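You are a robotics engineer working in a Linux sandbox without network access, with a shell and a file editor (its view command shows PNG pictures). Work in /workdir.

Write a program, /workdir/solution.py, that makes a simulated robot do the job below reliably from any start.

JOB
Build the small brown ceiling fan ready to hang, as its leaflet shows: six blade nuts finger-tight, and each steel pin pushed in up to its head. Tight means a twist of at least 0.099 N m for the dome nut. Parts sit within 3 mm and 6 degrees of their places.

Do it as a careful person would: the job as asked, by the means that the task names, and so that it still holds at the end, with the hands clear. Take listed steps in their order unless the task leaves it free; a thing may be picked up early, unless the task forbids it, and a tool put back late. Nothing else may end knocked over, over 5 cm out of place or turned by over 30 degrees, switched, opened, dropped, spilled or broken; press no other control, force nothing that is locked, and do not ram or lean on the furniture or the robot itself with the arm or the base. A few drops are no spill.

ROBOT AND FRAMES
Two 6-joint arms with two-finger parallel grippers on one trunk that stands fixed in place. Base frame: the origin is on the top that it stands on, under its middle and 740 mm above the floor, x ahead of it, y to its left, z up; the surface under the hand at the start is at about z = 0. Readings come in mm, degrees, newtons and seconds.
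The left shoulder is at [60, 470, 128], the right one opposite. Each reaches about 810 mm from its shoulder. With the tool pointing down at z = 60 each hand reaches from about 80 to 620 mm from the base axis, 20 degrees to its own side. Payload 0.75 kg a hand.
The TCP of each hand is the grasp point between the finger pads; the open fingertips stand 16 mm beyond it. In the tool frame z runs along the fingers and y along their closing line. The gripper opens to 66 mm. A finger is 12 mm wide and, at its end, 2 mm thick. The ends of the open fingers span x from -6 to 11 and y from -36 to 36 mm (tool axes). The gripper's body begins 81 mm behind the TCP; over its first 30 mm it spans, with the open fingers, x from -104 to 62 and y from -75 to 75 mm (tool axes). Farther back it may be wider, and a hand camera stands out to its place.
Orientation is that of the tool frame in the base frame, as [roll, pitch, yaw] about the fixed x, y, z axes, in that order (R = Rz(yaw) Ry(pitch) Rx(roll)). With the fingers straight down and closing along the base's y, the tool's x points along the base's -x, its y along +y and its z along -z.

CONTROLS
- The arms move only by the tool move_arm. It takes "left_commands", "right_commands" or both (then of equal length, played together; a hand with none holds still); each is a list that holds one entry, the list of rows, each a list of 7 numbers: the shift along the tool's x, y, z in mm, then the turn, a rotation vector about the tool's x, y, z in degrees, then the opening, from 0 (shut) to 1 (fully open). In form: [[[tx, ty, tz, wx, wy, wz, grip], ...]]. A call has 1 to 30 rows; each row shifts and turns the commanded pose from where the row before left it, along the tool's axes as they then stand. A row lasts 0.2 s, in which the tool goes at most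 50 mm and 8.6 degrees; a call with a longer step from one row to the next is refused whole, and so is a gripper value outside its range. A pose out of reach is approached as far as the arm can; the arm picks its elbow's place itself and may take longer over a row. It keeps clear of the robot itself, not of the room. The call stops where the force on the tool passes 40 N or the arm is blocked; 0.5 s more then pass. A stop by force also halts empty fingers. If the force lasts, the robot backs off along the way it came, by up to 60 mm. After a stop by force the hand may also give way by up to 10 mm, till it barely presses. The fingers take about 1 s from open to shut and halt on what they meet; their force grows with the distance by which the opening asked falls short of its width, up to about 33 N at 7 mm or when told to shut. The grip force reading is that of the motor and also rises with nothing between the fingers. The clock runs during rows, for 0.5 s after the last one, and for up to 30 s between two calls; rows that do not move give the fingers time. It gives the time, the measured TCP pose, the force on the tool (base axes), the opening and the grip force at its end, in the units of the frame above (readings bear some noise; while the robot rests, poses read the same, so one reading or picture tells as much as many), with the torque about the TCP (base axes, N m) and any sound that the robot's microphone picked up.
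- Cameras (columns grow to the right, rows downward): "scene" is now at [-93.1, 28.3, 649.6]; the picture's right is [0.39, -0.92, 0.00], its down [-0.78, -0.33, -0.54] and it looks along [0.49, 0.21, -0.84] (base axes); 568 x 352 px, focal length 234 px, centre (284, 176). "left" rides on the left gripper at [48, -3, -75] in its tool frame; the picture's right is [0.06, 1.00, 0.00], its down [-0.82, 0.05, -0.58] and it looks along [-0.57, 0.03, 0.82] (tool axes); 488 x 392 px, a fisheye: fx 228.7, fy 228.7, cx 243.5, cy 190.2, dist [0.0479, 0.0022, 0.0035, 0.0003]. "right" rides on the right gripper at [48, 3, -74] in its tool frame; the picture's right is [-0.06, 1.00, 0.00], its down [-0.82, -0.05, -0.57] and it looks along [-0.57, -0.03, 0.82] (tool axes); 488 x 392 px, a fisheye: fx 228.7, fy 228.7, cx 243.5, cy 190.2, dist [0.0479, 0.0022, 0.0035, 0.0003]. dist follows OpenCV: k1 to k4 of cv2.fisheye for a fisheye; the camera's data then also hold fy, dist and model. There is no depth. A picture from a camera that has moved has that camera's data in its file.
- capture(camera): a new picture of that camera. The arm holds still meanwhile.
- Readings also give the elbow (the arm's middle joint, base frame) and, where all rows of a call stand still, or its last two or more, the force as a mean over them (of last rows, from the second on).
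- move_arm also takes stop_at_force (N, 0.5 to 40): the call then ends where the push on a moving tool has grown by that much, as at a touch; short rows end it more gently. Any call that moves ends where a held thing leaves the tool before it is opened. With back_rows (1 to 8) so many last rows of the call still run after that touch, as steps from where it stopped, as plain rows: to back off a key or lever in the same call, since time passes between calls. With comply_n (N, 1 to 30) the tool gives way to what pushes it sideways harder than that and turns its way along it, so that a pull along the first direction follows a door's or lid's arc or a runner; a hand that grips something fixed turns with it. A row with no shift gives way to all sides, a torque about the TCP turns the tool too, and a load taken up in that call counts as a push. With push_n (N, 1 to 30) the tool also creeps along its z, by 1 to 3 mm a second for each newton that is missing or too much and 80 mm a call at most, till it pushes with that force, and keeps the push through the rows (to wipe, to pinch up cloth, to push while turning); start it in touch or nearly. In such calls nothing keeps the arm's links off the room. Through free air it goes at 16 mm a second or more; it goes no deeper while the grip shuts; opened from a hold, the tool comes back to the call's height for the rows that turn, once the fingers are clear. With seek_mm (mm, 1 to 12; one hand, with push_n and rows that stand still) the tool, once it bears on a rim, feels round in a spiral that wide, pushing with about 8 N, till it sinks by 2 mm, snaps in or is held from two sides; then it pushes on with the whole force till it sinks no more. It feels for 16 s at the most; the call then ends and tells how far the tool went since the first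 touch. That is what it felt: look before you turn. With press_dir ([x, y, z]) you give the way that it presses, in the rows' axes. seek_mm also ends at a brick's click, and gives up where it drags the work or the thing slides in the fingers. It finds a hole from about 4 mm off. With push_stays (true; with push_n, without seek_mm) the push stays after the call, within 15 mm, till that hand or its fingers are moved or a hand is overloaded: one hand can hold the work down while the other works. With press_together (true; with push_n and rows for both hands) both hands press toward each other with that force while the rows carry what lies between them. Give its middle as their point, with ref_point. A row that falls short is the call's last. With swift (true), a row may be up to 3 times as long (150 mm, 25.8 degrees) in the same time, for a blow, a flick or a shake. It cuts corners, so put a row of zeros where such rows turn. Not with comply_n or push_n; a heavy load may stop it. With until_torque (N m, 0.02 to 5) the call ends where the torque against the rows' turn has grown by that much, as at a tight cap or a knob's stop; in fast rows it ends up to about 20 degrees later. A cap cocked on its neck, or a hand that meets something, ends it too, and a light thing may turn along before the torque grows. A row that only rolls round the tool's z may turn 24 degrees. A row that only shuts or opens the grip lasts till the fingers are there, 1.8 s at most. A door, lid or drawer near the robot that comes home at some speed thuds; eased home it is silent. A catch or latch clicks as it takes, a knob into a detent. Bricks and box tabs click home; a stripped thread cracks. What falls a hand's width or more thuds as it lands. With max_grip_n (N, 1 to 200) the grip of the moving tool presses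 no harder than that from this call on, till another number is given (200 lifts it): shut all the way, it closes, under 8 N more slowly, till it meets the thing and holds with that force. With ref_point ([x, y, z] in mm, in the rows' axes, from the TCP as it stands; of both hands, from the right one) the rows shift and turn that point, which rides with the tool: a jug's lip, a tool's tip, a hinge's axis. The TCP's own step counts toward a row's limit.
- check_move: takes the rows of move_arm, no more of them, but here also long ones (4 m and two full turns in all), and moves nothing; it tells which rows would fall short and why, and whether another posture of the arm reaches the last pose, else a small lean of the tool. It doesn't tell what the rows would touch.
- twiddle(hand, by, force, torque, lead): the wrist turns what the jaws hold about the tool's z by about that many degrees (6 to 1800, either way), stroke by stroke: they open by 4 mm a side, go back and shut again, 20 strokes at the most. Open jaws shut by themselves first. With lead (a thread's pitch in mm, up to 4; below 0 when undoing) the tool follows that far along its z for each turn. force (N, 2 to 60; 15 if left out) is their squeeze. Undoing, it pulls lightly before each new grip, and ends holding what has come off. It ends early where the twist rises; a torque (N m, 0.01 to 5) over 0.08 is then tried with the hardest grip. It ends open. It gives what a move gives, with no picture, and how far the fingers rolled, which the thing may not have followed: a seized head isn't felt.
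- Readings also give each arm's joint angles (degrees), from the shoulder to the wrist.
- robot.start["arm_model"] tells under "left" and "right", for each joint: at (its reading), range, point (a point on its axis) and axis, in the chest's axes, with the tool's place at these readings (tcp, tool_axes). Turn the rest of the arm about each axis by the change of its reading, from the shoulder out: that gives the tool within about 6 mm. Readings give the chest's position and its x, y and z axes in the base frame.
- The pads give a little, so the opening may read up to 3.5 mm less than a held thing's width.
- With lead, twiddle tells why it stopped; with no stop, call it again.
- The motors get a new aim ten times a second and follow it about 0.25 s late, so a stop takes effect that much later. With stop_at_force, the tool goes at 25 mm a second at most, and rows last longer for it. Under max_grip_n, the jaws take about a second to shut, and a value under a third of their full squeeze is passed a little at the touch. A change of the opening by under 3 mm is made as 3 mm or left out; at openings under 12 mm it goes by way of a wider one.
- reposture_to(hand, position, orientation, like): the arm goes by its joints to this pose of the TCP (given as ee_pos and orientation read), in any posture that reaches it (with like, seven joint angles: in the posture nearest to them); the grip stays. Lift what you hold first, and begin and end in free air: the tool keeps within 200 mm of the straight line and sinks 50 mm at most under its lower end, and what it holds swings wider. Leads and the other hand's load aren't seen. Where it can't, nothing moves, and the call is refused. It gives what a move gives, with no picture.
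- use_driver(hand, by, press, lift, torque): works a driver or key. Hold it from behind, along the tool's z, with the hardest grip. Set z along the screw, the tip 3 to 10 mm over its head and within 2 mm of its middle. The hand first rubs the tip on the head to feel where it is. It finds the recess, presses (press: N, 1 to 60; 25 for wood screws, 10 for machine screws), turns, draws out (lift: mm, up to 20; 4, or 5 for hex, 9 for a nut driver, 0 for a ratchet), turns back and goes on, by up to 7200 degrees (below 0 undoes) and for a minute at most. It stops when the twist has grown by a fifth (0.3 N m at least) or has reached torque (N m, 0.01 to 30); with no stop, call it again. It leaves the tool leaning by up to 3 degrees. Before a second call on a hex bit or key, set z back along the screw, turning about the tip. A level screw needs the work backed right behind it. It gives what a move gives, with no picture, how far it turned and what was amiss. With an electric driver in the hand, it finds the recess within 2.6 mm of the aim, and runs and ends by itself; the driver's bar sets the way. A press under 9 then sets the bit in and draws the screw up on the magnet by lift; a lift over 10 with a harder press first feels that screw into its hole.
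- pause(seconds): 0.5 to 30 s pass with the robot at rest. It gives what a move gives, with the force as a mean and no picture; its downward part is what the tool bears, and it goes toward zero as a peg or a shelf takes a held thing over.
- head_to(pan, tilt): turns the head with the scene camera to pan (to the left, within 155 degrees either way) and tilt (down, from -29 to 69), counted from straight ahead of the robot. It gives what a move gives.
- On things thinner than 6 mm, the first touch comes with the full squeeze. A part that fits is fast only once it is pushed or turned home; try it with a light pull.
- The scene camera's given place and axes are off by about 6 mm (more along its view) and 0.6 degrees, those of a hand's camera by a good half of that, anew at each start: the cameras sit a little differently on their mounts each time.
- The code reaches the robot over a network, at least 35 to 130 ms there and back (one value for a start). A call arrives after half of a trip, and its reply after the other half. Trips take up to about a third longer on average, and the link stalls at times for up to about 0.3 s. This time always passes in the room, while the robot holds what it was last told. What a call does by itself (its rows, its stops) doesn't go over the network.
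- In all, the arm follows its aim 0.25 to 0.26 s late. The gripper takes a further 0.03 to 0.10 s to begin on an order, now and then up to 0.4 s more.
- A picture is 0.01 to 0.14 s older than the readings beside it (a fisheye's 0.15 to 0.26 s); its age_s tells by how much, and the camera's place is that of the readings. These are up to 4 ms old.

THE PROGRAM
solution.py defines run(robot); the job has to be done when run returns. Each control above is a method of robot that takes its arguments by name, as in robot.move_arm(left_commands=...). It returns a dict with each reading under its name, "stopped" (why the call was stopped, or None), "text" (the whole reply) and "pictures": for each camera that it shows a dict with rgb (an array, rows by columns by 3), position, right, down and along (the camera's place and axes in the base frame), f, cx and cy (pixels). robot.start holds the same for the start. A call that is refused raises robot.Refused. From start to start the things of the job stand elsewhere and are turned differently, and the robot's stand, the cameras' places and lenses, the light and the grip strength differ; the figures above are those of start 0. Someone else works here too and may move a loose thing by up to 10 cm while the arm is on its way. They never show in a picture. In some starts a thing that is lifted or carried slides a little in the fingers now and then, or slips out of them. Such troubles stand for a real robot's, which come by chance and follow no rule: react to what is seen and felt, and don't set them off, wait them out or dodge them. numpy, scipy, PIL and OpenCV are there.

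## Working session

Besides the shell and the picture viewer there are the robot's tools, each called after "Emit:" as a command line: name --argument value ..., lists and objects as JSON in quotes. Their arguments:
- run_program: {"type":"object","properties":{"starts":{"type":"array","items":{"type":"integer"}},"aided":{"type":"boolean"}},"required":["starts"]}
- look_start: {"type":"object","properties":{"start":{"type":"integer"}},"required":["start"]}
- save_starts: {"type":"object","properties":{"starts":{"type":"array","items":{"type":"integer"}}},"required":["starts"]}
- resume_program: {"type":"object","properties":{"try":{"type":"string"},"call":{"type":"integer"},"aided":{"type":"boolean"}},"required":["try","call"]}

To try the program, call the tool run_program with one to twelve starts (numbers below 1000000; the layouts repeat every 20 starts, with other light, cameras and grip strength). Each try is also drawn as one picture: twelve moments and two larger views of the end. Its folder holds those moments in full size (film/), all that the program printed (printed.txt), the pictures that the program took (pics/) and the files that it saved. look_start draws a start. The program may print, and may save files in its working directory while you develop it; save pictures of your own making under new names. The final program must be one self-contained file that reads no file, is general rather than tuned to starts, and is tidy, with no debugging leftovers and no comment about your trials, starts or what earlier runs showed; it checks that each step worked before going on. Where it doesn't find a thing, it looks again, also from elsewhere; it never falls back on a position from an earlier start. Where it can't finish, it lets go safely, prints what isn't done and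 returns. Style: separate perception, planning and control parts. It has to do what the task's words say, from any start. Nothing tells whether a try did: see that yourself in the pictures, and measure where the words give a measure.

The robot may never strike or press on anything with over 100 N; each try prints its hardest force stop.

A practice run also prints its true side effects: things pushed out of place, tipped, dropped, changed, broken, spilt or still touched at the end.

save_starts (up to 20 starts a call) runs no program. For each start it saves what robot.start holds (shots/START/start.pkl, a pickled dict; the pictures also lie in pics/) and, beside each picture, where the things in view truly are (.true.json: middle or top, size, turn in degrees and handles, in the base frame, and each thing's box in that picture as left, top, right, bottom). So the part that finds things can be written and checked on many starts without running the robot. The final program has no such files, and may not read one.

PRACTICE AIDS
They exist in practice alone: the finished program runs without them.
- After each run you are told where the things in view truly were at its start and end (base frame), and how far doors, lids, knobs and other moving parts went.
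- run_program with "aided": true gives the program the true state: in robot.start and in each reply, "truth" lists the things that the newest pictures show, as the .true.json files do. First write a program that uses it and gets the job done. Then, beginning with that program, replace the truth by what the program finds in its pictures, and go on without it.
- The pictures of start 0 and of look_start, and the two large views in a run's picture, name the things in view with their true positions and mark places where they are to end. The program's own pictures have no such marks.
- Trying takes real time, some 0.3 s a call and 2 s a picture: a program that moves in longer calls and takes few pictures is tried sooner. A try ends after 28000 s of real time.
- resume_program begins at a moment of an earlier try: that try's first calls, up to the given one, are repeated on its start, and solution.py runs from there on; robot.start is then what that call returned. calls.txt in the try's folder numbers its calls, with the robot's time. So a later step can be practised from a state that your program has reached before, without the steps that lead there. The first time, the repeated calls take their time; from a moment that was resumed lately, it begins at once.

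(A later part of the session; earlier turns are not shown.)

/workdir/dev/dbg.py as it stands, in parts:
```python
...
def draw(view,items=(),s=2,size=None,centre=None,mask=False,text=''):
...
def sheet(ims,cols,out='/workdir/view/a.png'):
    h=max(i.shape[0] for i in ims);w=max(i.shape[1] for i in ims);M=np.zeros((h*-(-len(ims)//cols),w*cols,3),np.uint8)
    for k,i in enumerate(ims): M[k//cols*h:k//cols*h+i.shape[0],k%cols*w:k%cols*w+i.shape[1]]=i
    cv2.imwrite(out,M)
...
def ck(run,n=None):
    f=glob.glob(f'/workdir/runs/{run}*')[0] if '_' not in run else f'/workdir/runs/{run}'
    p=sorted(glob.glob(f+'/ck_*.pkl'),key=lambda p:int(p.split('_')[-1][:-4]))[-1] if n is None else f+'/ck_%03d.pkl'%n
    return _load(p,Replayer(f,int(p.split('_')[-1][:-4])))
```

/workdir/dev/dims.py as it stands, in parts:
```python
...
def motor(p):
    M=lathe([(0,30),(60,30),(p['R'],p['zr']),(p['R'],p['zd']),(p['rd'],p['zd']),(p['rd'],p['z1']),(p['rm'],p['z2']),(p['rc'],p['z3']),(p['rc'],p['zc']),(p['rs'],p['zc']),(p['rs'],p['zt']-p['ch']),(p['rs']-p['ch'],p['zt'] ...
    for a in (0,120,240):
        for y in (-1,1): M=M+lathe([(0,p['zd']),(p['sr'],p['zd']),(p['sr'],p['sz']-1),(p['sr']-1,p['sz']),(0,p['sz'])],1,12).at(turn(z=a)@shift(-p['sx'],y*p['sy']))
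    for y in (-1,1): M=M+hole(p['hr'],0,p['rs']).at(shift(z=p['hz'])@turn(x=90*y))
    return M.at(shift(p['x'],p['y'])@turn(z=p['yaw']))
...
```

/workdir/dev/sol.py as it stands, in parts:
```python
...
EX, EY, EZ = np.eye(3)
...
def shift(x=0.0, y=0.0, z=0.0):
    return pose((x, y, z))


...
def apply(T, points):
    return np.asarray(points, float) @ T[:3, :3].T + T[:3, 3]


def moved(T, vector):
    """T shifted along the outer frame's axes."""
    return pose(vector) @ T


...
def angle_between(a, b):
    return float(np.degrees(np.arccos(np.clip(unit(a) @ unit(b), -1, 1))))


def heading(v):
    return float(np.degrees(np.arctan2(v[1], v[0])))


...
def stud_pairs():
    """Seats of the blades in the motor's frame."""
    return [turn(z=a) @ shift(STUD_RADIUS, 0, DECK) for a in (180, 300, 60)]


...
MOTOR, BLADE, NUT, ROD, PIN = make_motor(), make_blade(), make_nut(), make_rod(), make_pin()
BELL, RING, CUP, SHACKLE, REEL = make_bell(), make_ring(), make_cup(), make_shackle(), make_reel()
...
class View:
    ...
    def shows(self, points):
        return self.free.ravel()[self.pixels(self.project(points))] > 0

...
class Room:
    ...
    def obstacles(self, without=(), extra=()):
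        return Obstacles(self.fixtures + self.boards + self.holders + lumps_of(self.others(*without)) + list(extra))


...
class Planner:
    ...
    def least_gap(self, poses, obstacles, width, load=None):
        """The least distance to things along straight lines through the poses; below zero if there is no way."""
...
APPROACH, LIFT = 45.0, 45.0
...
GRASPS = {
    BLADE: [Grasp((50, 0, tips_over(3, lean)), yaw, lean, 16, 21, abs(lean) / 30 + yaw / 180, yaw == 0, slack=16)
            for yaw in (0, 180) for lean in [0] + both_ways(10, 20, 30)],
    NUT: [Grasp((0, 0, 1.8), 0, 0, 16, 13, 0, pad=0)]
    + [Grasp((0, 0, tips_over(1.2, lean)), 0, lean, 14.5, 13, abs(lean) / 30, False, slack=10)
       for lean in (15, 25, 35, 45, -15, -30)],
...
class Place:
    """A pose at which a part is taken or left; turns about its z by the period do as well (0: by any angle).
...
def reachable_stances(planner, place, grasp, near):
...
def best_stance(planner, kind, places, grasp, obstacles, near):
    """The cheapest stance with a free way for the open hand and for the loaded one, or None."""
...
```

Emit:
run_program --starts '[1,2,3,4,5,6,7,8]' --aided true

```text
start 1: the program ran to its end; ended at 44 s after 25 calls; force stops 0; side effects: none; picture: runs/019_start1/film.png
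truly, at the start (base frame, mm): short fan blade middle [360.0, -13.0, 8.0], turned 1.0 degrees; short fan blade middle [338.0, -114.0, 8.0], turned 1.0 degrees; short fan blade middle [296.0, -265.0, 8.0], turned 18.0 degrees; down rod middle [385.0, 490.0, 105.0], turned -90.0 degrees; steel pin middle [440.0, 410.0, 15.0], turned -177.0 degrees; bell canopy middle [238.0, 309.0, 33.0], turned -82.0 degrees; trim ring middle [333.0, 309.0, 6.0], turned -95.0 degrees; cup canopy middle [255.0, 439.0, 27.0], turned -62.0 degrees; shackle middle [395.0, 433.0, 31.0], turned -86.0 degrees; steel pin middle [480.0, 410.0, 15.0], turned -3.0 degrees; rubber reel middle [430.0, 335.0, 23.0], turned 0.0 degrees; steel pin middle [520.0, 410.0, 15.0], turned -177.0 degrees; dome nut middle [460.0, 275.0, 8.0], turned -62.0 degrees; dome nut middle [435.0, 166.0, 8.0], turned -117.0 degrees; dome nut middle [477.0, 240.0, 8.0], turned -77.0 degrees; dome nut middle [405.0, 93.0, 8.0], turned -53.0 degrees
truly, at the end (base frame, mm): short fan blade middle [360.0, -13.0, 8.0], turned 1.0 degrees; short fan blade middle [338.0, -114.0, 8.0], turned 1.0 degrees; short fan blade middle [296.0, -265.0, 8.0], turned 18.0 degrees; down rod middle [385.0, 490.0, 105.0], turned -90.0 degrees; steel pin middle [440.0, 410.0, 15.0], turned -177.0 degrees; bell canopy middle [238.0, 309.0, 33.0], turned -82.0 degrees; trim ring middle [333.0, 309.0, 6.0], turned -95.0 degrees; cup canopy middle [255.0, 439.0, 27.0], turned -62.0 degrees; shackle middle [395.0, 433.0, 31.0], turned -86.0 degrees; steel pin middle [480.0, 410.0, 15.0], turned -3.0 degrees; rubber reel middle [430.0, 335.0, 23.0], turned 0.0 degrees; steel pin middle [520.0, 410.0, 15.0], turned -177.0 degrees; dome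 nut middle [460.0, 275.0, 8.0], turned -62.0 degrees; dome nut middle [417.0, 200.0, 8.0], turned -54.0 degrees; dome nut middle [435.0, 166.0, 8.0], turned -117.0 degrees; dome nut middle [477.0, 240.0, 8.0], turned -77.0 degrees
  motor        [333.99 143.48  69.  ] err [  0.   0. -15.] yaw -1 / -90
  blade        [357.27 -18.23   8.25] err [-1.72  1.29  0.25] yaw 0 / 1
  blade        [ 333.87 -117.86    8.25] err [-3.12  2.66  0.25] yaw 1 / 1
  blade        [ 288.05 -265.75    8.25] err [-6.94  5.77  0.25] yaw 18 / 18
  rod          [389.48 482.85 105.  ] err [ 5.49 -0.62  0.  ] yaw 83 / -90
  bell canopy  [239.96 304.17  33.  ] err [ 2.97  1.69 -0.  ] yaw -0 / -82
  cup canopy   [259.16 433.52  27.  ] err [5.18 1.04 0.  ] yaw 0 / -62
  trim ring    [334.46 303.04   6.  ] err [2.47 0.56 0.  ] yaw -0 / -95
  reel         [432.07 327.23  23.  ] err [ 3.08 -1.25  0.  ] yaw -2 / 0
  pin          [443.55 402.3   14.3 ] err [ 4.56 -1.18 -0.7 ] yaw -1 / -177
  pin          [483.78 401.5   14.3 ] err [ 4.79 -1.98 -0.7 ] yaw -1 / -3
  pin          [523.85 400.92  14.3 ] err [ 4.86 -2.56 -0.7 ] yaw -1 / -177
  nut          [461.99 267.07   7.5 ] err [ 3.01 -1.41 -0.5 ] yaw 21 / -62
  nut          [479.25 231.16   7.5 ] err [ 3.27 -2.32 -0.5 ] yaw 9 / -77
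  nut          [465.63 125.09   7.5 ] err [ 0.64 -2.38 -0.5 ] yaw 6 / -95
  nut          [417.46 192.5    7.5 ] err [ 1.47 -0.98 -0.5 ] yaw 50 / -54
  nut          [435.84 159.1    7.5 ] err [ 1.86 -0.38 -0.5 ] yaw 33 / -117
  nut          [407.04  96.12   7.5 ] err [ 3.05  9.64 -0.5 ] yaw 13 / -53
  offset [-1.01 -6.52 -0.  ] missing {'shackle': 1}
== surveyed  call 25  t 44  cpu 17  wall {'move_arm': 26, 'capture': 19}
calls 25 t 44.3 cpu 17 {'move_arm': 26, 'capture': 19}

start 2: the program ran to its end; ended at 41 s after 24 calls; force stops 0; side effects: none; picture: runs/019_start2/film.png
truly, at the start (base frame, mm): short fan blade middle [315.0, -2.0, 8.0], turned 4.0 degrees; short fan blade middle [362.0, -120.0, 8.0], turned 2.0 degrees; short fan blade middle [323.0, -239.0, 8.0], turned 2.0 degrees; down rod middle [385.0, 490.0, 105.0], turned -90.0 degrees; steel pin middle [440.0, 410.0, 15.0], turned -177.0 degrees; bell canopy middle [165.0, 229.0, 33.0], turned -103.0 degrees; trim ring middle [318.0, 296.0, 6.0], turned -63.0 degrees; cup canopy middle [231.0, 444.0, 27.0], turned -58.0 degrees; shackle middle [392.0, 382.0, 31.0], turned -94.0 degrees; steel pin middle [480.0, 410.0, 15.0], turned -3.0 degrees; rubber reel middle [430.0, 335.0, 23.0], turned 0.0 degrees; steel pin middle [520.0, 410.0, 15.0], turned -177.0 degrees; dome nut middle [389.0, 240.0, 8.0], turned -114.0 degrees; dome nut middle [479.0, 292.0, 8.0], turned -71.0 degrees; dome nut middle [490.0, 226.0, 8.0], turned -114.0 degrees; dome nut middle [460.0, 149.0, 8.0], turned -99.0 degrees
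truly, at the end (base frame, mm): short fan blade middle [315.0, -2.0, 8.0], turned 4.0 degrees; short fan blade middle [362.0, -120.0, 8.0], turned 2.0 degrees; short fan blade middle [323.0, -239.0, 8.0], turned 2.0 degrees; down rod middle [385.0, 490.0, 105.0], turned -90.0 degrees; steel pin middle [440.0, 410.0, 15.0], turned -177.0 degrees; bell canopy middle [165.0, 229.0, 33.0], turned -103.0 degrees; trim ring middle [318.0, 296.0, 6.0], turned -63.0 degrees; cup canopy middle [231.0, 444.0, 27.0], turned -58.0 degrees; shackle middle [392.0, 382.0, 31.0], turned -94.0 degrees; steel pin middle [480.0, 410.0, 15.0], turned -3.0 degrees; rubber reel middle [430.0, 335.0, 23.0], turned 0.0 degrees; steel pin middle [520.0, 410.0, 15.0], turned -177.0 degrees; dome nut middle [389.0, 240.0, 8.0], turned -114.0 degrees; dome nut middle [479.0, 292.0, 8.0], turned -71.0 degrees; dome nut middle [490.0, 226.0, 8.0], turned -114.0 degrees; dome nut middle [436.0, 219.0, 8.0], turned -107.0 degrees
  no truth for motor [334.88 147.43  69.  ]
  blade        [ 361.01 -120.49    8.25] err [0.   0.   0.25] yaw 1 / 2
  blade        [315.25  -2.48   8.25] err [1.24 0.01 0.25] yaw 4 / 4
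  blade        [ 322.41 -238.27    8.25] err [0.39 1.22 0.25] yaw 1 / 2
  rod          [387.16 486.25 105.  ] err [ 3.14 -3.25  0.  ] yaw 60 / -90
  bell canopy  [166.34 227.72  33.  ] err [ 2.33 -0.79 -0.  ] yaw -0 / -103
  cup canopy   [231.97 441.13  27.  ] err [ 1.96 -2.38  0.  ] yaw 0 / -58
  trim ring    [318.17 294.24   6.  ] err [ 1.16 -1.27  0.  ] yaw -0 / -63
  reel         [429.9  331.52  23.  ] err [ 0.89 -2.99  0.  ] yaw -1 / 0
  shackle      [392.8  378.21  30.5 ] err [ 1.79 -3.3  -0.5 ] yaw -5 / -94
  pin          [441.24 406.83  14.3 ] err [ 2.22 -2.68 -0.7 ] yaw 1 / -177
  pin          [521.63 406.16  14.3 ] err [ 2.62 -3.35 -0.7 ] yaw 3 / -177
  pin          [481.06 406.28  14.3 ] err [ 2.05 -3.23 -0.7 ] yaw 3 / -3
  nut          [460.22 145.61   7.5 ] err [ 1.21 -2.9  -0.5 ] yaw 39 / -99
  nut          [478.88 288.64   7.5 ] err [ 0.87 -2.87 -0.5 ] yaw 14 / -71
  nut          [490.26 222.16   7.5 ] err [ 1.25 -3.35 -0.5 ] yaw 30 / -114
  nut          [436.2 215.7   7.5] err [ 1.19 -2.81 -0.5 ] yaw 32 / -107
  nut          [389.9  237.21   7.5 ] err [ 1.88 -2.3  -0.5 ] yaw 35 / -114
  nut          [513.63  31.91   7.5 ] err [ 1.62 -2.59 -0.5 ] yaw 9 / -82
  offset [-0.99 -0.49  0.  ] missing {}
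== surveyed  call 24  t 41  cpu 17  wall {'move_arm': 24, 'capture': 21}
calls 24 t 41.1 cpu 17 {'move_arm': 24, 'capture': 21}

start 3: the program ran to its end; ended at 47 s after 26 calls; force stops 0; side effects: none; picture: runs/019_start3/film.png
truly, at the start (base frame, mm): short fan blade middle [389.0, -6.0, 8.0], turned 4.0 degrees; short fan blade middle [370.0, -112.0, 8.0], turned 0.0 degrees; short fan blade middle [259.0, -248.0, 8.0], turned -19.0 degrees; down rod middle [385.0, 490.0, 105.0], turned -90.0 degrees; steel pin middle [440.0, 410.0, 15.0], turned -177.0 degrees; bell canopy middle [183.0, 267.0, 33.0], turned -96.0 degrees; trim ring middle [378.0, 256.0, 6.0], turned -91.0 degrees; cup canopy middle [297.0, 397.0, 27.0], turned -100.0 degrees; shackle middle [384.0, 418.0, 31.0], turned -75.0 degrees; steel pin middle [480.0, 410.0, 15.0], turned -3.0 degrees; rubber reel middle [430.0, 335.0, 23.0], turned 0.0 degrees; steel pin middle [520.0, 410.0, 15.0], turned -177.0 degrees; dome nut middle [388.0, 365.0, 8.0], turned -109.0 degrees; dome nut middle [499.0, 325.0, 8.0], turned -104.0 degrees; dome nut middle [501.0, 261.0, 8.0], turned -100.0 degrees; dome nut middle [451.0, 140.0, 8.0], turned -123.0 degrees
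truly, at the end (base frame, mm): short fan blade middle [389.0, -6.0, 8.0], turned 4.0 degrees; short fan blade middle [370.0, -112.0, 8.0], turned 0.0 degrees; short fan blade middle [259.0, -248.0, 8.0], turned -19.0 degrees; down rod middle [385.0, 490.0, 105.0], turned -90.0 degrees; steel pin middle [440.0, 410.0, 15.0], turned -177.0 degrees; bell canopy middle [183.0, 267.0, 33.0], turned -96.0 degrees; trim ring middle [378.0, 256.0, 6.0], turned -91.0 degrees; cup canopy middle [297.0, 397.0, 27.0], turned -100.0 degrees; shackle middle [384.0, 418.0, 31.0], turned -75.0 degrees; steel pin middle [480.0, 410.0, 15.0], turned -3.0 degrees; rubber reel middle [430.0, 335.0, 23.0], turned 0.0 degrees; steel pin middle [520.0, 410.0, 15.0], turned -177.0 degrees; dome nut middle [388.0, 365.0, 8.0], turned -109.0 degrees; dome nut middle [499.0, 325.0, 8.0], turned -104.0 degrees; dome nut middle [501.0, 261.0, 8.0], turned -100.0 degrees; dome nut middle [451.0, 140.0, 8.0], turned -123.0 degrees
  no truth for motor [333.98 147.65  69.  ]
  blade        [387.19  -8.03   8.25] err [0.   0.   0.25] yaw 4 / 4
  blade        [ 367.74 -113.26    8.25] err [-0.45  0.77  0.25] yaw -0 / 0
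  blade        [ 256.3  -248.39    8.25] err [-0.89  1.65  0.25] yaw -20 / -19
  rod          [387.02 486.95 105.  ] err [ 3.82 -1.02  0.  ] yaw -1 / -90
  bell canopy  [182.78 266.42  33.  ] err [1.59 1.46 0.  ] yaw -0 / -96
  cup canopy   [298.6  394.52  27.  ] err [ 3.41 -0.45  0.  ] yaw -0 / -100
  trim ring    [378.15 253.27   6.  ] err [ 1.96 -0.7   0.  ] yaw -0 / -91
  reel         [429.94 332.04  23.  ] err [ 1.75 -0.93 -0.  ] yaw -1 / 0
  shackle      [385.37 414.66  30.5 ] err [ 3.18 -1.31 -0.5 ] yaw 14 / -75
  pin          [520.46 406.08  14.3 ] err [ 2.27 -1.89 -0.7 ] yaw -1 / -177
  pin          [441.05 406.57  14.3 ] err [ 2.85 -1.4  -0.7 ] yaw 2 / -177
  pin          [480.64 406.1   14.3 ] err [ 2.45 -1.87 -0.7 ] yaw 1 / -3
  nut          [450.7 137.5   7.5] err [ 1.51 -0.47 -0.5 ] yaw 22 / -123
  nut          [501.11 257.76   7.5 ] err [ 1.92 -1.21 -0.5 ] yaw 48 / -100
  nut          [446.15 189.62   7.5 ] err [-3.05 51.65 -0.5 ] yaw 14 / -123
  nut          [472.36  66.39   7.5 ] err [ 23.17 -71.57  -0.5 ] yaw 42 / -123
  nut          [388.56 363.62   7.5 ] err [ 2.37  0.65 -0.5 ] yaw 44 / -109
  nut          [499.16 322.42   7.5 ] err [ 1.97 -0.55 -0.5 ] yaw -10 / -104
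  offset [-1.81 -2.03  0.  ] missing {}
== surveyed  call 26  t 46  cpu 18  wall {'move_arm': 26, 'capture': 23}
calls 26 t 46.5 cpu 18 {'move_arm': 26, 'capture': 23}

start 4: the program ran to its end; ended at 46 s after 26 calls; force stops 0; side effects: none; picture: runs/019_start4/film.png
truly, at the start (base frame, mm): short fan blade middle [370.0, -5.0, 8.0], turned 0.0 degrees; short fan blade middle [380.0, -105.0, 8.0], turned -2.0 degrees; short fan blade middle [297.0, -243.0, 8.0], turned 7.0 degrees; down rod middle [385.0, 490.0, 105.0], turned -90.0 degrees; steel pin middle [440.0, 410.0, 15.0], turned -177.0 degrees; bell canopy middle [152.0, 213.0, 33.0], turned -69.0 degrees; trim ring middle [380.0, 264.0, 6.0], turned -88.0 degrees; cup canopy middle [229.0, 367.0, 27.0], turned -123.0 degrees; shackle middle [360.0, 401.0, 31.0], turned -91.0 degrees; steel pin middle [480.0, 410.0, 15.0], turned -3.0 degrees; rubber reel middle [430.0, 335.0, 23.0], turned 0.0 degrees; steel pin middle [520.0, 410.0, 15.0], turned -177.0 degrees; dome nut middle [500.0, 329.0, 8.0], turned -73.0 degrees; dome nut middle [450.0, 242.0, 8.0], turned -91.0 degrees; dome nut middle [443.0, 201.0, 8.0], turned -92.0 degrees; dome nut middle [408.0, 66.0, 8.0], turned -77.0 degrees
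truly, at the end (base frame, mm): short fan blade middle [370.0, -5.0, 8.0], turned 0.0 degrees; short fan blade middle [380.0, -105.0, 8.0], turned -2.0 degrees; short fan blade middle [297.0, -243.0, 8.0], turned 7.0 degrees; down rod middle [385.0, 490.0, 105.0], turned -90.0 degrees; steel pin middle [440.0, 410.0, 15.0], turned -177.0 degrees; bell canopy middle [152.0, 213.0, 33.0], turned -69.0 degrees; trim ring middle [380.0, 264.0, 6.0], turned -88.0 degrees; cup canopy middle [229.0, 367.0, 27.0], turned -123.0 degrees; shackle middle [360.0, 401.0, 31.0], turned -91.0 degrees; steel pin middle [480.0, 410.0, 15.0], turned -3.0 degrees; rubber reel middle [430.0, 335.0, 23.0], turned 0.0 degrees; steel pin middle [520.0, 410.0, 15.0], turned -177.0 degrees; dome nut middle [500.0, 329.0, 8.0], turned -73.0 degrees; dome nut middle [450.0, 242.0, 8.0], turned -91.0 degrees; dome nut middle [443.0, 201.0, 8.0], turned -92.0 degrees; dome nut middle [408.0, 66.0, 8.0], turned -77.0 degrees
  no truth for motor [338.78 163.96  69.  ]
  blade        [377.91   8.04   8.25] err [0.   0.   0.25] yaw 1 / 0
  blade        [388.92 -90.93   8.25] err [1.   1.03 0.25] yaw 0 / -2
  blade        [ 310.69 -232.13    8.25] err [ 5.77 -2.17  0.25] yaw 9 / 7
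  rod          [379.13 503.91 105.  ] err [-13.78   0.87   0.  ] yaw 65 / -90
  bell canopy  [154.18 222.89  33.  ] err [-5.74 -3.15  0.  ] yaw -0 / -69
  cup canopy   [228.2  378.66  27.  ] err [-8.71 -1.38  0.  ] yaw -0 / -123
  trim ring    [381.69 278.03   6.  ] err [-6.22  0.99  0.  ] yaw -0 / -88
  reel         [430.46 351.07  23.  ] err [-7.45  3.03  0.  ] yaw 1 / 0
  pin          [517.13 427.28  14.3 ] err [-10.79   4.24  -0.7 ] yaw -5 / -177
  pin          [544.14 188.54  14.3 ] err [  16.22 -234.5    -0.7 ] yaw -1 / -177
  pin          [548.16  -4.05  14.3 ] err [  20.24 -427.09   -0.7 ] yaw 180 / -177
  nut          [412.79  79.78   7.5 ] err [-3.13  0.74 -0.5 ] yaw 9 / -77
  nut          [471.67  99.28   7.5 ] err [55.76 20.24 -0.5 ] yaw 36 / -77
  nut          [478.22 186.67   7.5 ] err [ 27.31 -27.37  -0.5 ] yaw 28 / -92
  nut          [498.79 345.44   7.5 ] err [-9.12  3.4  -0.5 ] yaw 13 / -73
  nut          [449.61 257.36   7.5 ] err [-8.31  2.32 -0.5 ] yaw 15 / -91
  nut          [444.28 214.77   7.5 ] err [-6.64  0.73 -0.5 ] yaw 10 / -92
  offset [ 7.91 13.04  0.  ] missing {'shackle': 1}
== surveyed  call 26  t 46  cpu 17  wall {'move_arm': 26, 'capture': 20}
calls 26 t 46.1 cpu 17 {'move_arm': 26, 'capture': 20}

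start 5: the program ran to its end; ended at 41 s after 24 calls; force stops 0; side effects: none; picture: runs/019_start5/film.png
truly, at the start (base frame, mm): short fan blade middle [371.0, -7.0, 8.0], turned 1.0 degrees; short fan blade middle [363.0, -109.0, 8.0], turned 2.0 degrees; short fan blade middle [465.0, -213.0, 8.0], turned 1.0 degrees; down rod middle [385.0, 490.0, 105.0], turned -90.0 degrees; steel pin middle [440.0, 410.0, 15.0], turned -177.0 degrees; bell canopy middle [282.0, 322.0, 33.0], turned -109.0 degrees; trim ring middle [377.0, 342.0, 6.0], turned -85.0 degrees; cup canopy middle [276.0, 450.0, 27.0], turned -96.0 degrees; shackle middle [375.0, 399.0, 31.0], turned -109.0 degrees; steel pin middle [480.0, 410.0, 15.0], turned -3.0 degrees; rubber reel middle [430.0, 335.0, 23.0], turned 0.0 degrees; steel pin middle [520.0, 410.0, 15.0], turned -177.0 degrees; dome nut middle [434.0, 234.0, 8.0], turned -60.0 degrees; dome nut middle [459.0, 277.0, 8.0], turned -62.0 degrees; dome nut middle [449.0, 142.0, 8.0], turned -63.0 degrees; dome nut middle [497.0, 252.0, 8.0], turned -62.0 degrees
truly, at the end (base frame, mm): short fan blade middle [371.0, -7.0, 8.0], turned 1.0 degrees; short fan blade middle [363.0, -109.0, 8.0], turned 2.0 degrees; short fan blade middle [465.0, -213.0, 8.0], turned 1.0 degrees; down rod middle [385.0, 490.0, 105.0], turned -90.0 degrees; steel pin middle [440.0, 410.0, 15.0], turned -177.0 degrees; bell canopy middle [282.0, 322.0, 33.0], turned -109.0 degrees; trim ring middle [377.0, 342.0, 6.0], turned -85.0 degrees; cup canopy middle [276.0, 450.0, 27.0], turned -96.0 degrees; shackle middle [375.0, 399.0, 31.0], turned -109.0 degrees; steel pin middle [480.0, 410.0, 15.0], turned -3.0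 degrees; rubber reel middle [430.0, 335.0, 23.0], turned 0.0 degrees; steel pin middle [520.0, 410.0, 15.0], turned -177.0 degrees; dome nut middle [434.0, 234.0, 8.0], turned -60.0 degrees; dome nut middle [459.0, 277.0, 8.0], turned -62.0 degrees; dome nut middle [449.0, 142.0, 8.0], turned -63.0 degrees; dome nut middle [497.0, 252.0, 8.0], turned -62.0 degrees
  motor        [335.11 154.15  69.  ] err [  0.   0. -15.] yaw 0 / -90
  blade        [373.12  -2.11   8.25] err [2.01 0.74 0.25] yaw 1 / 1
  blade        [ 365.46 -104.07    8.25] err [2.35 0.79 0.25] yaw 2 / 2
  blade        [ 467.52 -206.25    8.25] err [2.41 2.61 0.25] yaw 2 / 1
  rod          [382.09 494.11 105.  ] err [-3.02 -0.04  0.  ] yaw 77 / -90
  bell canopy  [280.65 325.99  33.  ] err [-1.46 -0.16  0.  ] yaw -0 / -109
  cup canopy   [273.83 454.34  27.  ] err [-2.28  0.19  0.  ] yaw -0 / -96
  trim ring    [375.4  346.75   6.  ] err [-1.71  0.6   0.  ] yaw 0 / -85
  reel         [428.38 339.39  23.  ] err [-1.73  0.24  0.  ] yaw 0 / 0
  shackle      [374.   403.58  30.5 ] err [-1.1   0.43 -0.5 ] yaw 160 / -109
  pin          [438.42 415.25  14.3 ] err [-1.69  1.11 -0.7 ] yaw -1 / -177
  pin          [ 400.72 -348.83   14.3 ] err [ -39.39 -762.98   -0.7 ] yaw -82 / -177
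  pin          [518.07 416.08  14.3 ] err [-2.04  1.93 -0.7 ] yaw 1 / -177
  nut          [495.85 257.38   7.5 ] err [-1.26  1.23 -0.5 ] yaw 25 / -62
  nut          [448.04 145.66   7.5 ] err [-1.07 -0.48 -0.5 ] yaw 13 / -63
  nut          [457.21 282.09   7.5 ] err [-1.9   0.94 -0.5 ] yaw 31 / -62
  nut          [430.38 103.26   7.5 ] err [ 1.27  0.11 -0.5 ] yaw -5 / -89
  nut          [432.32 238.85   7.5 ] err [-1.79  0.71 -0.5 ] yaw 1 / -60
  nut          [499.17 163.96   7.5 ] err [-0.94  0.81 -0.5 ] yaw 20 / -129
  offset [ 0.11  4.15 -0.  ] missing {}
== surveyed  call 24  t 41  cpu 17  wall {'move_arm': 24, 'capture': 21}
calls 24 t 41.4 cpu 17 {'move_arm': 24, 'capture': 21}

start 6: the program ran to its end; ended at 49 s after 27 calls; force stops 0; side effects: none; picture: runs/019_start6/film.png
truly, at the start (base frame, mm): short fan blade middle [384.0, -7.0, 8.0], turned 3.0 degrees; short fan blade middle [370.0, -112.0, 8.0], turned 0.0 degrees; short fan blade middle [432.0, -257.0, 8.0], turned 15.0 degrees; down rod middle [385.0, 490.0, 105.0], turned -90.0 degrees; steel pin middle [440.0, 410.0, 15.0], turned -177.0 degrees; bell canopy middle [165.0, 216.0, 33.0], turned -61.0 degrees; trim ring middle [310.0, 246.0, 6.0], turned -80.0 degrees; cup canopy middle [253.0, 351.0, 27.0], turned -75.0 degrees; shackle middle [396.0, 430.0, 31.0], turned -97.0 degrees; steel pin middle [480.0, 410.0, 15.0], turned -3.0 degrees; rubber reel middle [430.0, 335.0, 23.0], turned 0.0 degrees; steel pin middle [520.0, 410.0, 15.0], turned -177.0 degrees; dome nut middle [444.0, 227.0, 8.0], turned -58.0 degrees; dome nut middle [480.0, 250.0, 8.0], turned -107.0 degrees; dome nut middle [430.0, 94.0, 8.0], turned -110.0 degrees; dome nut middle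 [441.0, 269.0, 8.0], turned -96.0 degrees
truly, at the end (base frame, mm): short fan blade middle [384.0, -7.0, 8.0], turned 3.0 degrees; short fan blade middle [370.0, -112.0, 8.0], turned 0.0 degrees; short fan blade middle [432.0, -257.0, 8.0], turned 15.0 degrees; down rod middle [385.0, 490.0, 105.0], turned -90.0 degrees; steel pin middle [440.0, 410.0, 15.0], turned -177.0 degrees; bell canopy middle [165.0, 216.0, 33.0], turned -61.0 degrees; trim ring middle [310.0, 246.0, 6.0], turned -80.0 degrees; cup canopy middle [253.0, 351.0, 27.0], turned -75.0 degrees; shackle middle [396.0, 430.0, 31.0], turned -97.0 degrees; steel pin middle [480.0, 410.0, 15.0], turned -3.0 degrees; rubber reel middle [430.0, 335.0, 23.0], turned 0.0 degrees; dome nut middle [444.0, 227.0, 8.0], turned -58.0 degrees; dome nut middle [480.0, 250.0, 8.0], turned -107.0 degrees; dome nut middle [430.0, 94.0, 8.0], turned -110.0 degrees; dome nut middle [441.0, 269.0, 8.0], turned -96.0 degrees; dome nut middle [396.0, 92.0, 8.0], turned -66.0 degrees
  no truth for motor [343.39 145.71  69.  ]
  blade        [389.32 -12.48   8.25] err [0.   0.   0.25] yaw 2 / 3
  blade        [ 373.43 -116.72    8.25] err [-1.89  0.76  0.25] yaw -1 / 0
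  blade        [ 432.33 -263.15    8.25] err [-4.99 -0.67  0.25] yaw 14 / 15
  rod          [399.7 485.5 105. ] err [9.38 0.98 0.  ] yaw 88 / -90
  bell canopy  [174.6  215.01  33.  ] err [ 4.28  4.49 -0.  ] yaw 0 / -61
  cup canopy   [264.43 348.39  27.  ] err [6.11 2.87 0.  ] yaw 0 / -75
  trim ring    [320.15 242.03   6.  ] err [4.84 1.51 0.  ] yaw -0 / -80
  reel         [441.47 329.28  23.  ] err [ 6.15 -0.24  0.  ] yaw -2 / 0
  shackle      [410.41 425.35  30.5 ] err [ 9.09  0.84 -0.5 ] yaw 171 / -97
  pin          [453.67 403.81  14.3 ] err [ 8.35 -0.71 -0.7 ] yaw -0 / -177
  pin          [493.16 403.84  14.3 ] err [ 7.84 -0.68 -0.7 ] yaw -1 / -3
  pin          [532.12 402.3   14.3 ] err [ 6.8  -2.22 -0.7 ] yaw 0 / -177
  nut          [437.06  88.59   7.5 ] err [ 1.74  0.07 -0.5 ] yaw 38 / -110
  nut          [455.07 221.43   7.5 ] err [ 5.75 -0.09 -0.5 ] yaw 36 / -58
  nut          [451.33 263.07   7.5 ] err [ 5.02 -0.45 -0.5 ] yaw 54 / -96
  nut          [506.87 178.5    7.5 ] err [ 3.55 -1.02 -0.5 ] yaw 24 / -64
  nut          [488.52 243.37   7.5 ] err [ 3.2  -1.15 -0.5 ] yaw 38 / -107
  offset [ 5.32 -5.48  0.  ] missing {'nut': 1}
== surveyed  call 27  t 49  cpu 18  wall {'move_arm': 29, 'capture': 21}
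calls 27 t 49.0 cpu 18 {'move_arm': 29, 'capture': 21}

start 7: the program ran to its end; ended at 42 s after 24 calls; force stops 0; side effects: none; picture: runs/019_start7/film.png
truly, at the start (base frame, mm): short fan blade middle [314.0, 3.0, 8.0], turned 0.0 degrees; short fan blade middle [378.0, -105.0, 8.0], turned -5.0 degrees; short fan blade middle [304.0, -234.0, 8.0], turned -1.0 degrees; down rod middle [385.0, 490.0, 105.0], turned -90.0 degrees; steel pin middle [440.0, 410.0, 15.0], turned -177.0 degrees; bell canopy middle [217.0, 335.0, 33.0], turned -90.0 degrees; trim ring middle [423.0, 251.0, 6.0], turned -116.0 degrees; cup canopy middle [233.0, 468.0, 27.0], turned -98.0 degrees; shackle middle [372.0, 410.0, 31.0], turned -94.0 degrees; steel pin middle [480.0, 410.0, 15.0], turned -3.0 degrees; rubber reel middle [430.0, 335.0, 23.0], turned 0.0 degrees; steel pin middle [520.0, 410.0, 15.0], turned -177.0 degrees; dome nut middle [451.0, 197.0, 8.0], turned -117.0 degrees; dome nut middle [409.0, 191.0, 8.0], turned -104.0 degrees; dome nut middle [449.0, 141.0, 8.0], turned -56.0 degrees; dome nut middle [500.0, 217.0, 8.0], turned -75.0 degrees
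truly, at the end (base frame, mm): short fan blade middle [314.0, 3.0, 8.0], turned 0.0 degrees; short fan blade middle [378.0, -105.0, 8.0], turned -5.0 degrees; short fan blade middle [304.0, -234.0, 8.0], turned -1.0 degrees; down rod middle [385.0, 490.0, 105.0], turned -90.0 degrees; steel pin middle [440.0, 410.0, 15.0], turned -177.0 degrees; bell canopy middle [217.0, 335.0, 33.0], turned -90.0 degrees; trim ring middle [423.0, 251.0, 6.0], turned -116.0 degrees; cup canopy middle [233.0, 468.0, 27.0], turned -98.0 degrees; shackle middle [372.0, 410.0, 31.0], turned -94.0 degrees; steel pin middle [480.0, 410.0, 15.0], turned -3.0 degrees; rubber reel middle [430.0, 335.0, 23.0], turned 0.0 degrees; steel pin middle [520.0, 410.0, 15.0], turned -177.0 degrees; dome nut middle [451.0, 197.0, 8.0], turned -117.0 degrees; dome nut middle [449.0, 141.0, 8.0], turned -56.0 degrees; dome nut middle [500.0, 217.0, 8.0], turned -75.0 degrees; dome nut middle [454.0, 78.0, 8.0], turned -59.0 degrees
  motor        [327.92 138.74  69.  ] err [  0.   0. -15.] yaw -1 / -90
  blade        [303.66  -6.64   8.25] err [-3.26  1.62  0.25] yaw -2 / 0
  blade        [ 366.02 -115.18    8.25] err [-4.9   1.08  0.25] yaw -6 / -5
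  blade        [ 289.07 -240.38    8.25] err [-7.85  4.88  0.25] yaw -2 / -1
  rod          [386.04 478.83 105.  ] err [8.12 0.09 0.  ] yaw 82 / -90
  bell canopy  [214.1  326.93  33.  ] err [4.18 3.19 0.  ] yaw -0 / -90
  cup canopy   [233.39 459.58  27.  ] err [7.47 2.84 0.  ] yaw -0 / -98
  trim ring    [418.11 238.28   6.  ] err [ 2.19 -1.46  0.  ] yaw 0 / -116
  reel         [427.58 322.3   23.  ] err [ 4.66 -1.44 -0.  ] yaw -2 / 0
  shackle      [371.78 398.23  30.5 ] err [ 6.86 -0.51 -0.5 ] yaw -6 / -94
  pin          [439.68 397.56  14.3 ] err [ 6.76 -1.18 -0.7 ] yaw 1 / -177
  pin          [479.11 395.89  14.3 ] err [ 6.19 -2.85 -0.7 ] yaw -0 / -3
  pin          [520.6  395.17  14.3 ] err [ 7.68 -3.57 -0.7 ] yaw 1 / -177
  nut          [446.37  64.6    7.5 ] err [-0.55 -2.14 -0.5 ] yaw 41 / -59
  nut          [477.51 -22.49   7.5 ] err [-2.41 -3.23 -0.5 ] yaw 36 / -61
  nut          [495.39 202.72   7.5 ] err [ 2.47 -3.02 -0.5 ] yaw 12 / -75
  nut          [442.32 128.11   7.5 ] err [ 0.4  -1.63 -0.5 ] yaw 18 / -56
  nut          [447.03 184.95   7.5 ] err [ 3.11 -0.79 -0.5 ] yaw 46 / -117
  nut          [405.57 177.11   7.5 ] err [ 3.65 -2.63 -0.5 ] yaw 33 / -104
  offset [ -7.08 -11.26  -0.  ] missing {}
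== surveyed  call 24  t 42  cpu 17  wall {'move_arm': 24, 'capture': 23}
calls 24 t 41.8 cpu 17 {'move_arm': 24, 'capture': 23}

start 8: the program ran to its end; ended at 42 s after 24 calls; force stops 0; side effects: none; picture: runs/019_start8/film.png
truly, at the start (base frame, mm): short fan blade middle [245.0, -1.0, 8.0], turned 3.0 degrees; short fan blade middle [367.0, -111.0, 8.0], turned -1.0 degrees; short fan blade middle [325.0, -243.0, 8.0], turned -18.0 degrees; down rod middle [385.0, 490.0, 105.0], turned -90.0 degrees; steel pin middle [440.0, 410.0, 15.0], turned -177.0 degrees; bell canopy middle [208.0, 316.0, 33.0], turned -87.0 degrees; trim ring middle [321.0, 277.0, 6.0], turned -68.0 degrees; cup canopy middle [253.0, 448.0, 27.0], turned -91.0 degrees; shackle middle [370.0, 405.0, 31.0], turned -110.0 degrees; steel pin middle [480.0, 410.0, 15.0], turned -3.0 degrees; rubber reel middle [430.0, 335.0, 23.0], turned 0.0 degrees; steel pin middle [520.0, 410.0, 15.0], turned -177.0 degrees; dome nut middle [460.0, 261.0, 8.0], turned -115.0 degrees; dome nut middle [444.0, 162.0, 8.0], turned -83.0 degrees; dome nut middle [419.0, 82.0, 8.0], turned -55.0 degrees; dome nut middle [467.0, 75.0, 8.0], turned -58.0 degrees
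truly, at the end (base frame, mm): short fan blade middle [245.0, -1.0, 8.0], turned 3.0 degrees; short fan blade middle [367.0, -111.0, 8.0], turned -1.0 degrees; short fan blade middle [325.0, -243.0, 8.0], turned -18.0 degrees; down rod middle [385.0, 490.0, 105.0], turned -90.0 degrees; steel pin middle [440.0, 410.0, 15.0], turned -177.0 degrees; bell canopy middle [208.0, 316.0, 33.0], turned -87.0 degrees; trim ring middle [321.0, 277.0, 6.0], turned -68.0 degrees; cup canopy middle [253.0, 448.0, 27.0], turned -91.0 degrees; shackle middle [370.0, 405.0, 31.0], turned -110.0 degrees; steel pin middle [480.0, 410.0, 15.0], turned -3.0 degrees; rubber reel middle [430.0, 335.0, 23.0], turned 0.0 degrees; steel pin middle [520.0, 410.0, 15.0], turned -177.0 degrees; dome nut middle [460.0, 261.0, 8.0], turned -115.0 degrees; dome nut middle [444.0, 162.0, 8.0], turned -83.0 degrees; dome nut middle [425.0, 211.0, 8.0], turned -68.0 degrees; dome nut middle [419.0, 82.0, 8.0], turned -55.0 degrees
  no truth for motor [335.11 152.99  69.  ]
  blade        [ 368.97 -107.74    8.25] err [0.   0.   0.25] yaw -0 / -1
  blade        [246.48   1.29   8.25] err [-0.5  -0.98  0.25] yaw 3 / 3
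  blade        [ 328.18 -241.18    8.25] err [ 1.21 -1.45  0.25] yaw -17 / -18
  rod          [383.01 494.11 105.  ] err [-3.96  0.85  0.  ] yaw 47 / -90
  bell canopy  [206.58 318.59  33.  ] err [-3.39 -0.67  0.  ] yaw -0 / -87
  cup canopy   [250.65 450.7   27.  ] err [-4.33 -0.56  0.  ] yaw 0 / -91
  trim ring    [320.51 279.92   6.  ] err [-2.46 -0.35  0.  ] yaw -0 / -68
  reel         [429.37 339.37  23.  ] err [-2.61  1.1  -0.  ] yaw 0 / 0
  shackle      [368.46 409.26  30.5 ] err [-3.51  0.99 -0.5 ] yaw 160 / -110
  pin          [518.4  415.45  14.3 ] err [-3.57  2.18 -0.7 ] yaw 2 / -177
  pin          [439.05 414.88  14.3 ] err [-2.93  1.61 -0.7 ] yaw 1 / -177
  pin          [478.35 415.01  14.3 ] err [-3.63  1.75 -0.7 ] yaw 0 / -3
  nut          [419.56  85.37   7.5 ] err [-1.42  0.11 -0.5 ] yaw 37 / -55
  nut          [444.94 165.21   7.5 ] err [-1.03 -0.06 -0.5 ] yaw 25 / -83
  nut          [460.11 264.26   7.5 ] err [-1.86 -0.   -0.5 ] yaw 34 / -115
  nut          [424.9  213.14   7.5 ] err [-2.08 -1.13 -0.5 ] yaw 25 / -68
  nut          [467.83  77.87   7.5 ] err [-1.14 -0.39 -0.5 ] yaw 25 / -58
  nut          [502.24 169.1    7.5 ] err [-2.73  0.84 -0.5 ] yaw 30 / -116
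  offset [1.97 3.26 0.  ] missing {}
== surveyed  call 24  t 42  cpu 17  wall {'move_arm': 24, 'capture': 20}
calls 24 t 42.1 cpu 17 {'move_arm': 24, 'capture': 20}
```

```bash
cd /workdir; ls runs; for d in runs/019*; do echo $d; grep -v "^   #" $d/printed.txt | cut -c1-200 | tail -4; done
```

```text
002_start1
003_start0
004_start0
005_start0
006_start0
006_start1
007_start0
007_start2
007_start3
008_start2
009_start2
010_start0
011_start0
012_start0
013_start0
014_start0
015_start0
016_start0
017_start0
018_start0
019_start1
019_start2
019_start3
019_start4
019_start5
019_start6
019_start7
019_start8
runs/019_start1
  nut          [407.04  96.12   7.5 ] err [ 3.05  9.64 -0.5 ] yaw 13 / -53
  offset [-1.01 -6.52 -0.  ] missing {'shackle': 1}
== surveyed  call 25  t 44  cpu 17  wall {'move_arm': 26, 'capture': 19}
calls 25 t 44.3 cpu 17 {'move_arm': 26, 'capture': 19}
runs/019_start2
  nut          [513.63  31.91   7.5 ] err [ 1.62 -2.59 -0.5 ] yaw 9 / -82
  offset [-0.99 -0.49  0.  ] missing {}
== surveyed  call 24  t 41  cpu 17  wall {'move_arm': 24, 'capture': 21}
calls 24 t 41.1 cpu 17 {'move_arm': 24, 'capture': 21}
runs/019_start3
  nut          [499.16 322.42   7.5 ] err [ 1.97 -0.55 -0.5 ] yaw -10 / -104
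  offset [-1.81 -2.03  0.  ] missing {}
== surveyed  call 26  t 46  cpu 18  wall {'move_arm': 26, 'capture': 23}
calls 26 t 46.5 cpu 18 {'move_arm': 26, 'capture': 23}
runs/019_start4
  nut          [444.28 214.77   7.5 ] err [-6.64  0.73 -0.5 ] yaw 10 / -92
  offset [ 7.91 13.04  0.  ] missing {'shackle': 1}
== surveyed  call 26  t 46  cpu 17  wall {'move_arm': 26, 'capture': 20}
calls 26 t 46.1 cpu 17 {'move_arm': 26, 'capture': 20}
runs/019_start5
  nut          [499.17 163.96   7.5 ] err [-0.94  0.81 -0.5 ] yaw 20 / -129
  offset [ 0.11  4.15 -0.  ] missing {}
== surveyed  call 24  t 41  cpu 17  wall {'move_arm': 24, 'capture': 21}
calls 24 t 41.4 cpu 17 {'move_arm': 24, 'capture': 21}
runs/019_start6
  nut          [488.52 243.37   7.5 ] err [ 3.2  -1.15 -0.5 ] yaw 38 / -107
  offset [ 5.32 -5.48  0.  ] missing {'nut': 1}
== surveyed  call 27  t 49  cpu 18  wall {'move_arm': 29, 'capture': 21}
calls 27 t 49.0 cpu 18 {'move_arm': 29, 'capture': 21}
runs/019_start7
  nut          [405.57 177.11   7.5 ] err [ 3.65 -2.63 -0.5 ] yaw 33 / -104
  offset [ -7.08 -11.26  -0.  ] missing {}
== surveyed  call 24  t 42  cpu 17  wall {'move_arm': 24, 'capture': 23}
calls 24 t 41.8 cpu 17 {'move_arm': 24, 'capture': 23}
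runs/019_start8
  nut          [502.24 169.1    7.5 ] err [-2.73  0.84 -0.5 ] yaw 30 / -116
  offset [1.97 3.26 0.  ] missing {}
== surveyed  call 24  t 42  cpu 17  wall {'move_arm': 24, 'capture': 20}
calls 24 t 42.1 cpu 17 {'move_arm': 24, 'capture': 20}
```

```bash
cd /workdir && for d in runs/019*; do echo $d $(stat -c '%y' $d/pics/000_scene.png $d/log.pkl $d/film.png | cut -c12-19); done; cat > /tmp/a.py <<'E'
exec(open('/workdir/dev/dbg.py').read())
job=ck('019_start2'); rod=[t for t in job.room.things if t.kind is ROD][0]
ims=[]
for z in (177,15):
  vs=[v for v in job.views if v.shows(apply(rod.T,(0,0,z)))]
  for v in sorted(vs,key=lambda v:np.linalg.norm(v.eye-apply(rod.T,(0,0,z))))[:5]:
    p=apply(rod.T,(0,0,z)); ims.append(draw(v,[],s=6,size=60,centre=p,text='%.0f az %.0f'%(np.linalg.norm(v.eye-p),heading(v.eye-p))))
sheet(ims,5)
E
python /tmp/a.py
```

```text
runs/019_start1 00:00:00 02:23:28 00:00:00
runs/019_start2 00:00:00 02:23:28 00:00:00
runs/019_start3 00:00:00 02:23:12 00:00:00
runs/019_start4 00:00:00 02:23:27 00:00:00
runs/019_start5 00:00:00 02:22:57 00:00:00
runs/019_start6 00:00:00 02:23:15 00:00:00
runs/019_start7 00:00:00 02:23:02 00:00:00
runs/019_start8 00:00:00 02:23:28 00:00:00
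```

View /workdir/view/a.png

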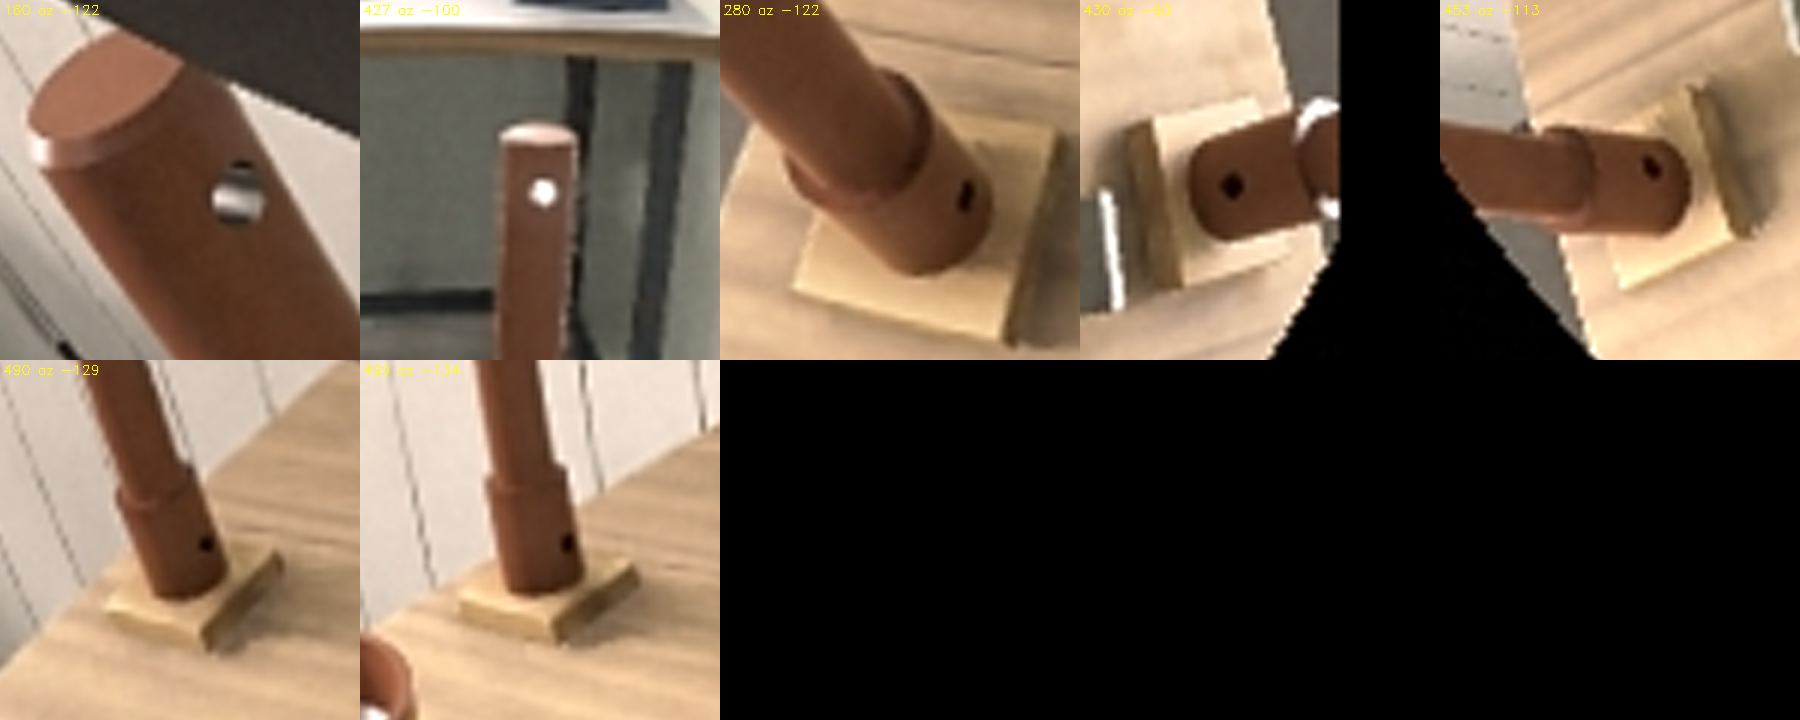

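```bash
cd /workdir && cat > /tmp/a.py <<'E'
exec(open('/workdir/dev/dbg.py').read())
job=ck('019_start2'); room=job.room; arm=job.left; M=job.motor.T; P=arm.planner
def get(k): return [t for t in room.things if t.kind is k and not t.fitted]
for b,s in zip(get(BLADE),stud_pairs()): b.T=M@s; b.fitted=True
for n in get(NUT): room.things.remove(n)
rod=get(ROD)[0]; rod.T=M@shift(z=110); rod.fitted=True
for kind,z in ((BELL,97),(RING,163),(CUP,175)):
    t=get(kind)[0]; ob=room.obstacles([t]); end=Place(M@shift(z=z),0,(312-z)*EZ)
    print(kind.name)
    for g in GRASPS[kind]:
        if not g.mounts: continue
        a=list(reachable_stances(P,Place(t.T,0),g,arm.q)); b=list(reachable_stances(P,end,g,arm.q))
        print('  lean %.0f'%angle_between(g.T[:3,2],-EZ),len(a),len(b),best_stance(P,kind,[Place(t.T,0)],g,ob,arm.q) is not None,best_stance(P,kind,[end],g,ob,arm.q) is not None,
              [(round(P.least_gap([s.tool, s.tool @ shift(z=-APPROACH)], ob, g.opening),1),round(P.least_gap([s.tool, moved(s.tool,s.way)], ob, g.width),1)) for s in sorted(b,key=lambda s:s.cost)[:3]])
    t.T=end.T; t.fitted=True
E
time python /tmp/a.py
```

```text
bell canopy
  lean 52 30 11 True False [(np.float64(6.8), np.float64(2.7)), (np.float64(6.7), np.float64(2.5)), (np.float64(6.9), np.float64(2.5))]
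  lean 60 28 11 True False [(np.float64(8.5), np.float64(3.0)), (np.float64(8.5), np.float64(2.8)), (np.float64(8.5), np.float64(2.8))]
  lean 68 22 12 True False [(np.float64(8.6), np.float64(2.9)), (np.float64(8.6), np.float64(3.2)), (np.float64(8.6), np.float64(2.9))]
  lean 48 36 11 True False [(np.float64(8.5), np.float64(2.5)), (np.float64(8.5), np.float64(2.7)), (np.float64(8.5), np.float64(2.5))]
  lean 56 34 11 True False [(np.float64(8.4), np.float64(2.8)), (np.float64(8.5), np.float64(2.9)), (np.float64(8.4), np.float64(2.8))]
trim ring
  lean 44 32 13 False False [(np.float64(6.4), np.float64(0.6)), (np.float64(6.3), np.float64(0.8)), (np.float64(6.2), np.float64(0.6))]
  lean 50 30 13 False False [(np.float64(6.6), np.float64(0.6)), (np.float64(6.5), np.float64(0.7)), (np.float64(6.6), np.float64(0.6))]
  lean 55 30 12 False False [(np.float64(6.4), np.float64(0.6)), (np.float64(6.6), np.float64(0.6)), (np.float64(6.6), np.float64(0.6))]
cup canopy
  lean 35 14 11 True False [(np.float64(-6.8), np.float64(-5.0)), (np.float64(-6.8), np.float64(-5.0)), (np.float64(-6.9), np.float64(-4.9))]
  lean 45 14 12 True False [(np.float64(1.9), np.float64(5.3)), (np.float64(2.0), np.float64(5.4)), (np.float64(2.1), np.float64(5.3))]
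  lean 55 14 12 True False [(np.float64(7.1), np.float64(11.7)), (np.float64(7.3), np.float64(11.3)), (np.float64(7.2), np.float64(11.7))]
  lean 40 20 10 True False [(np.float64(2.9), np.float64(4.3)), (np.float64(2.7), np.float64(4.2)), (np.float64(2.9), np.float64(4.4))]
  lean 35 14 11 True False [(np.float64(-6.9), np.float64(-4.9)), (np.float64(-6.8), np.float64(-5.0)), (np.float64(-6.8), np.float64(-5.0))]
  lean 45 14 11 True False [(np.float64(1.9), np.float64(5.3)), (np.float64(2.0), np.float64(5.4)), (np.float64(2.1), np.float64(5.3))]
  lean 55 12 12 True False [(np.float64(7.2), np.float64(11.7)), (np.float64(7.1), np.float64(11.7)), (np.float64(7.3), np.float64(11.3))]
  lean 40 20 10 True False [(np.float64(2.7), np.float64(4.2)), (np.float64(2.9), np.float64(4.3)), (np.float64(2.9), np.float64(4.4))]
real	0m6.664s
user	0m6.672s
sys	0m0.139s
```

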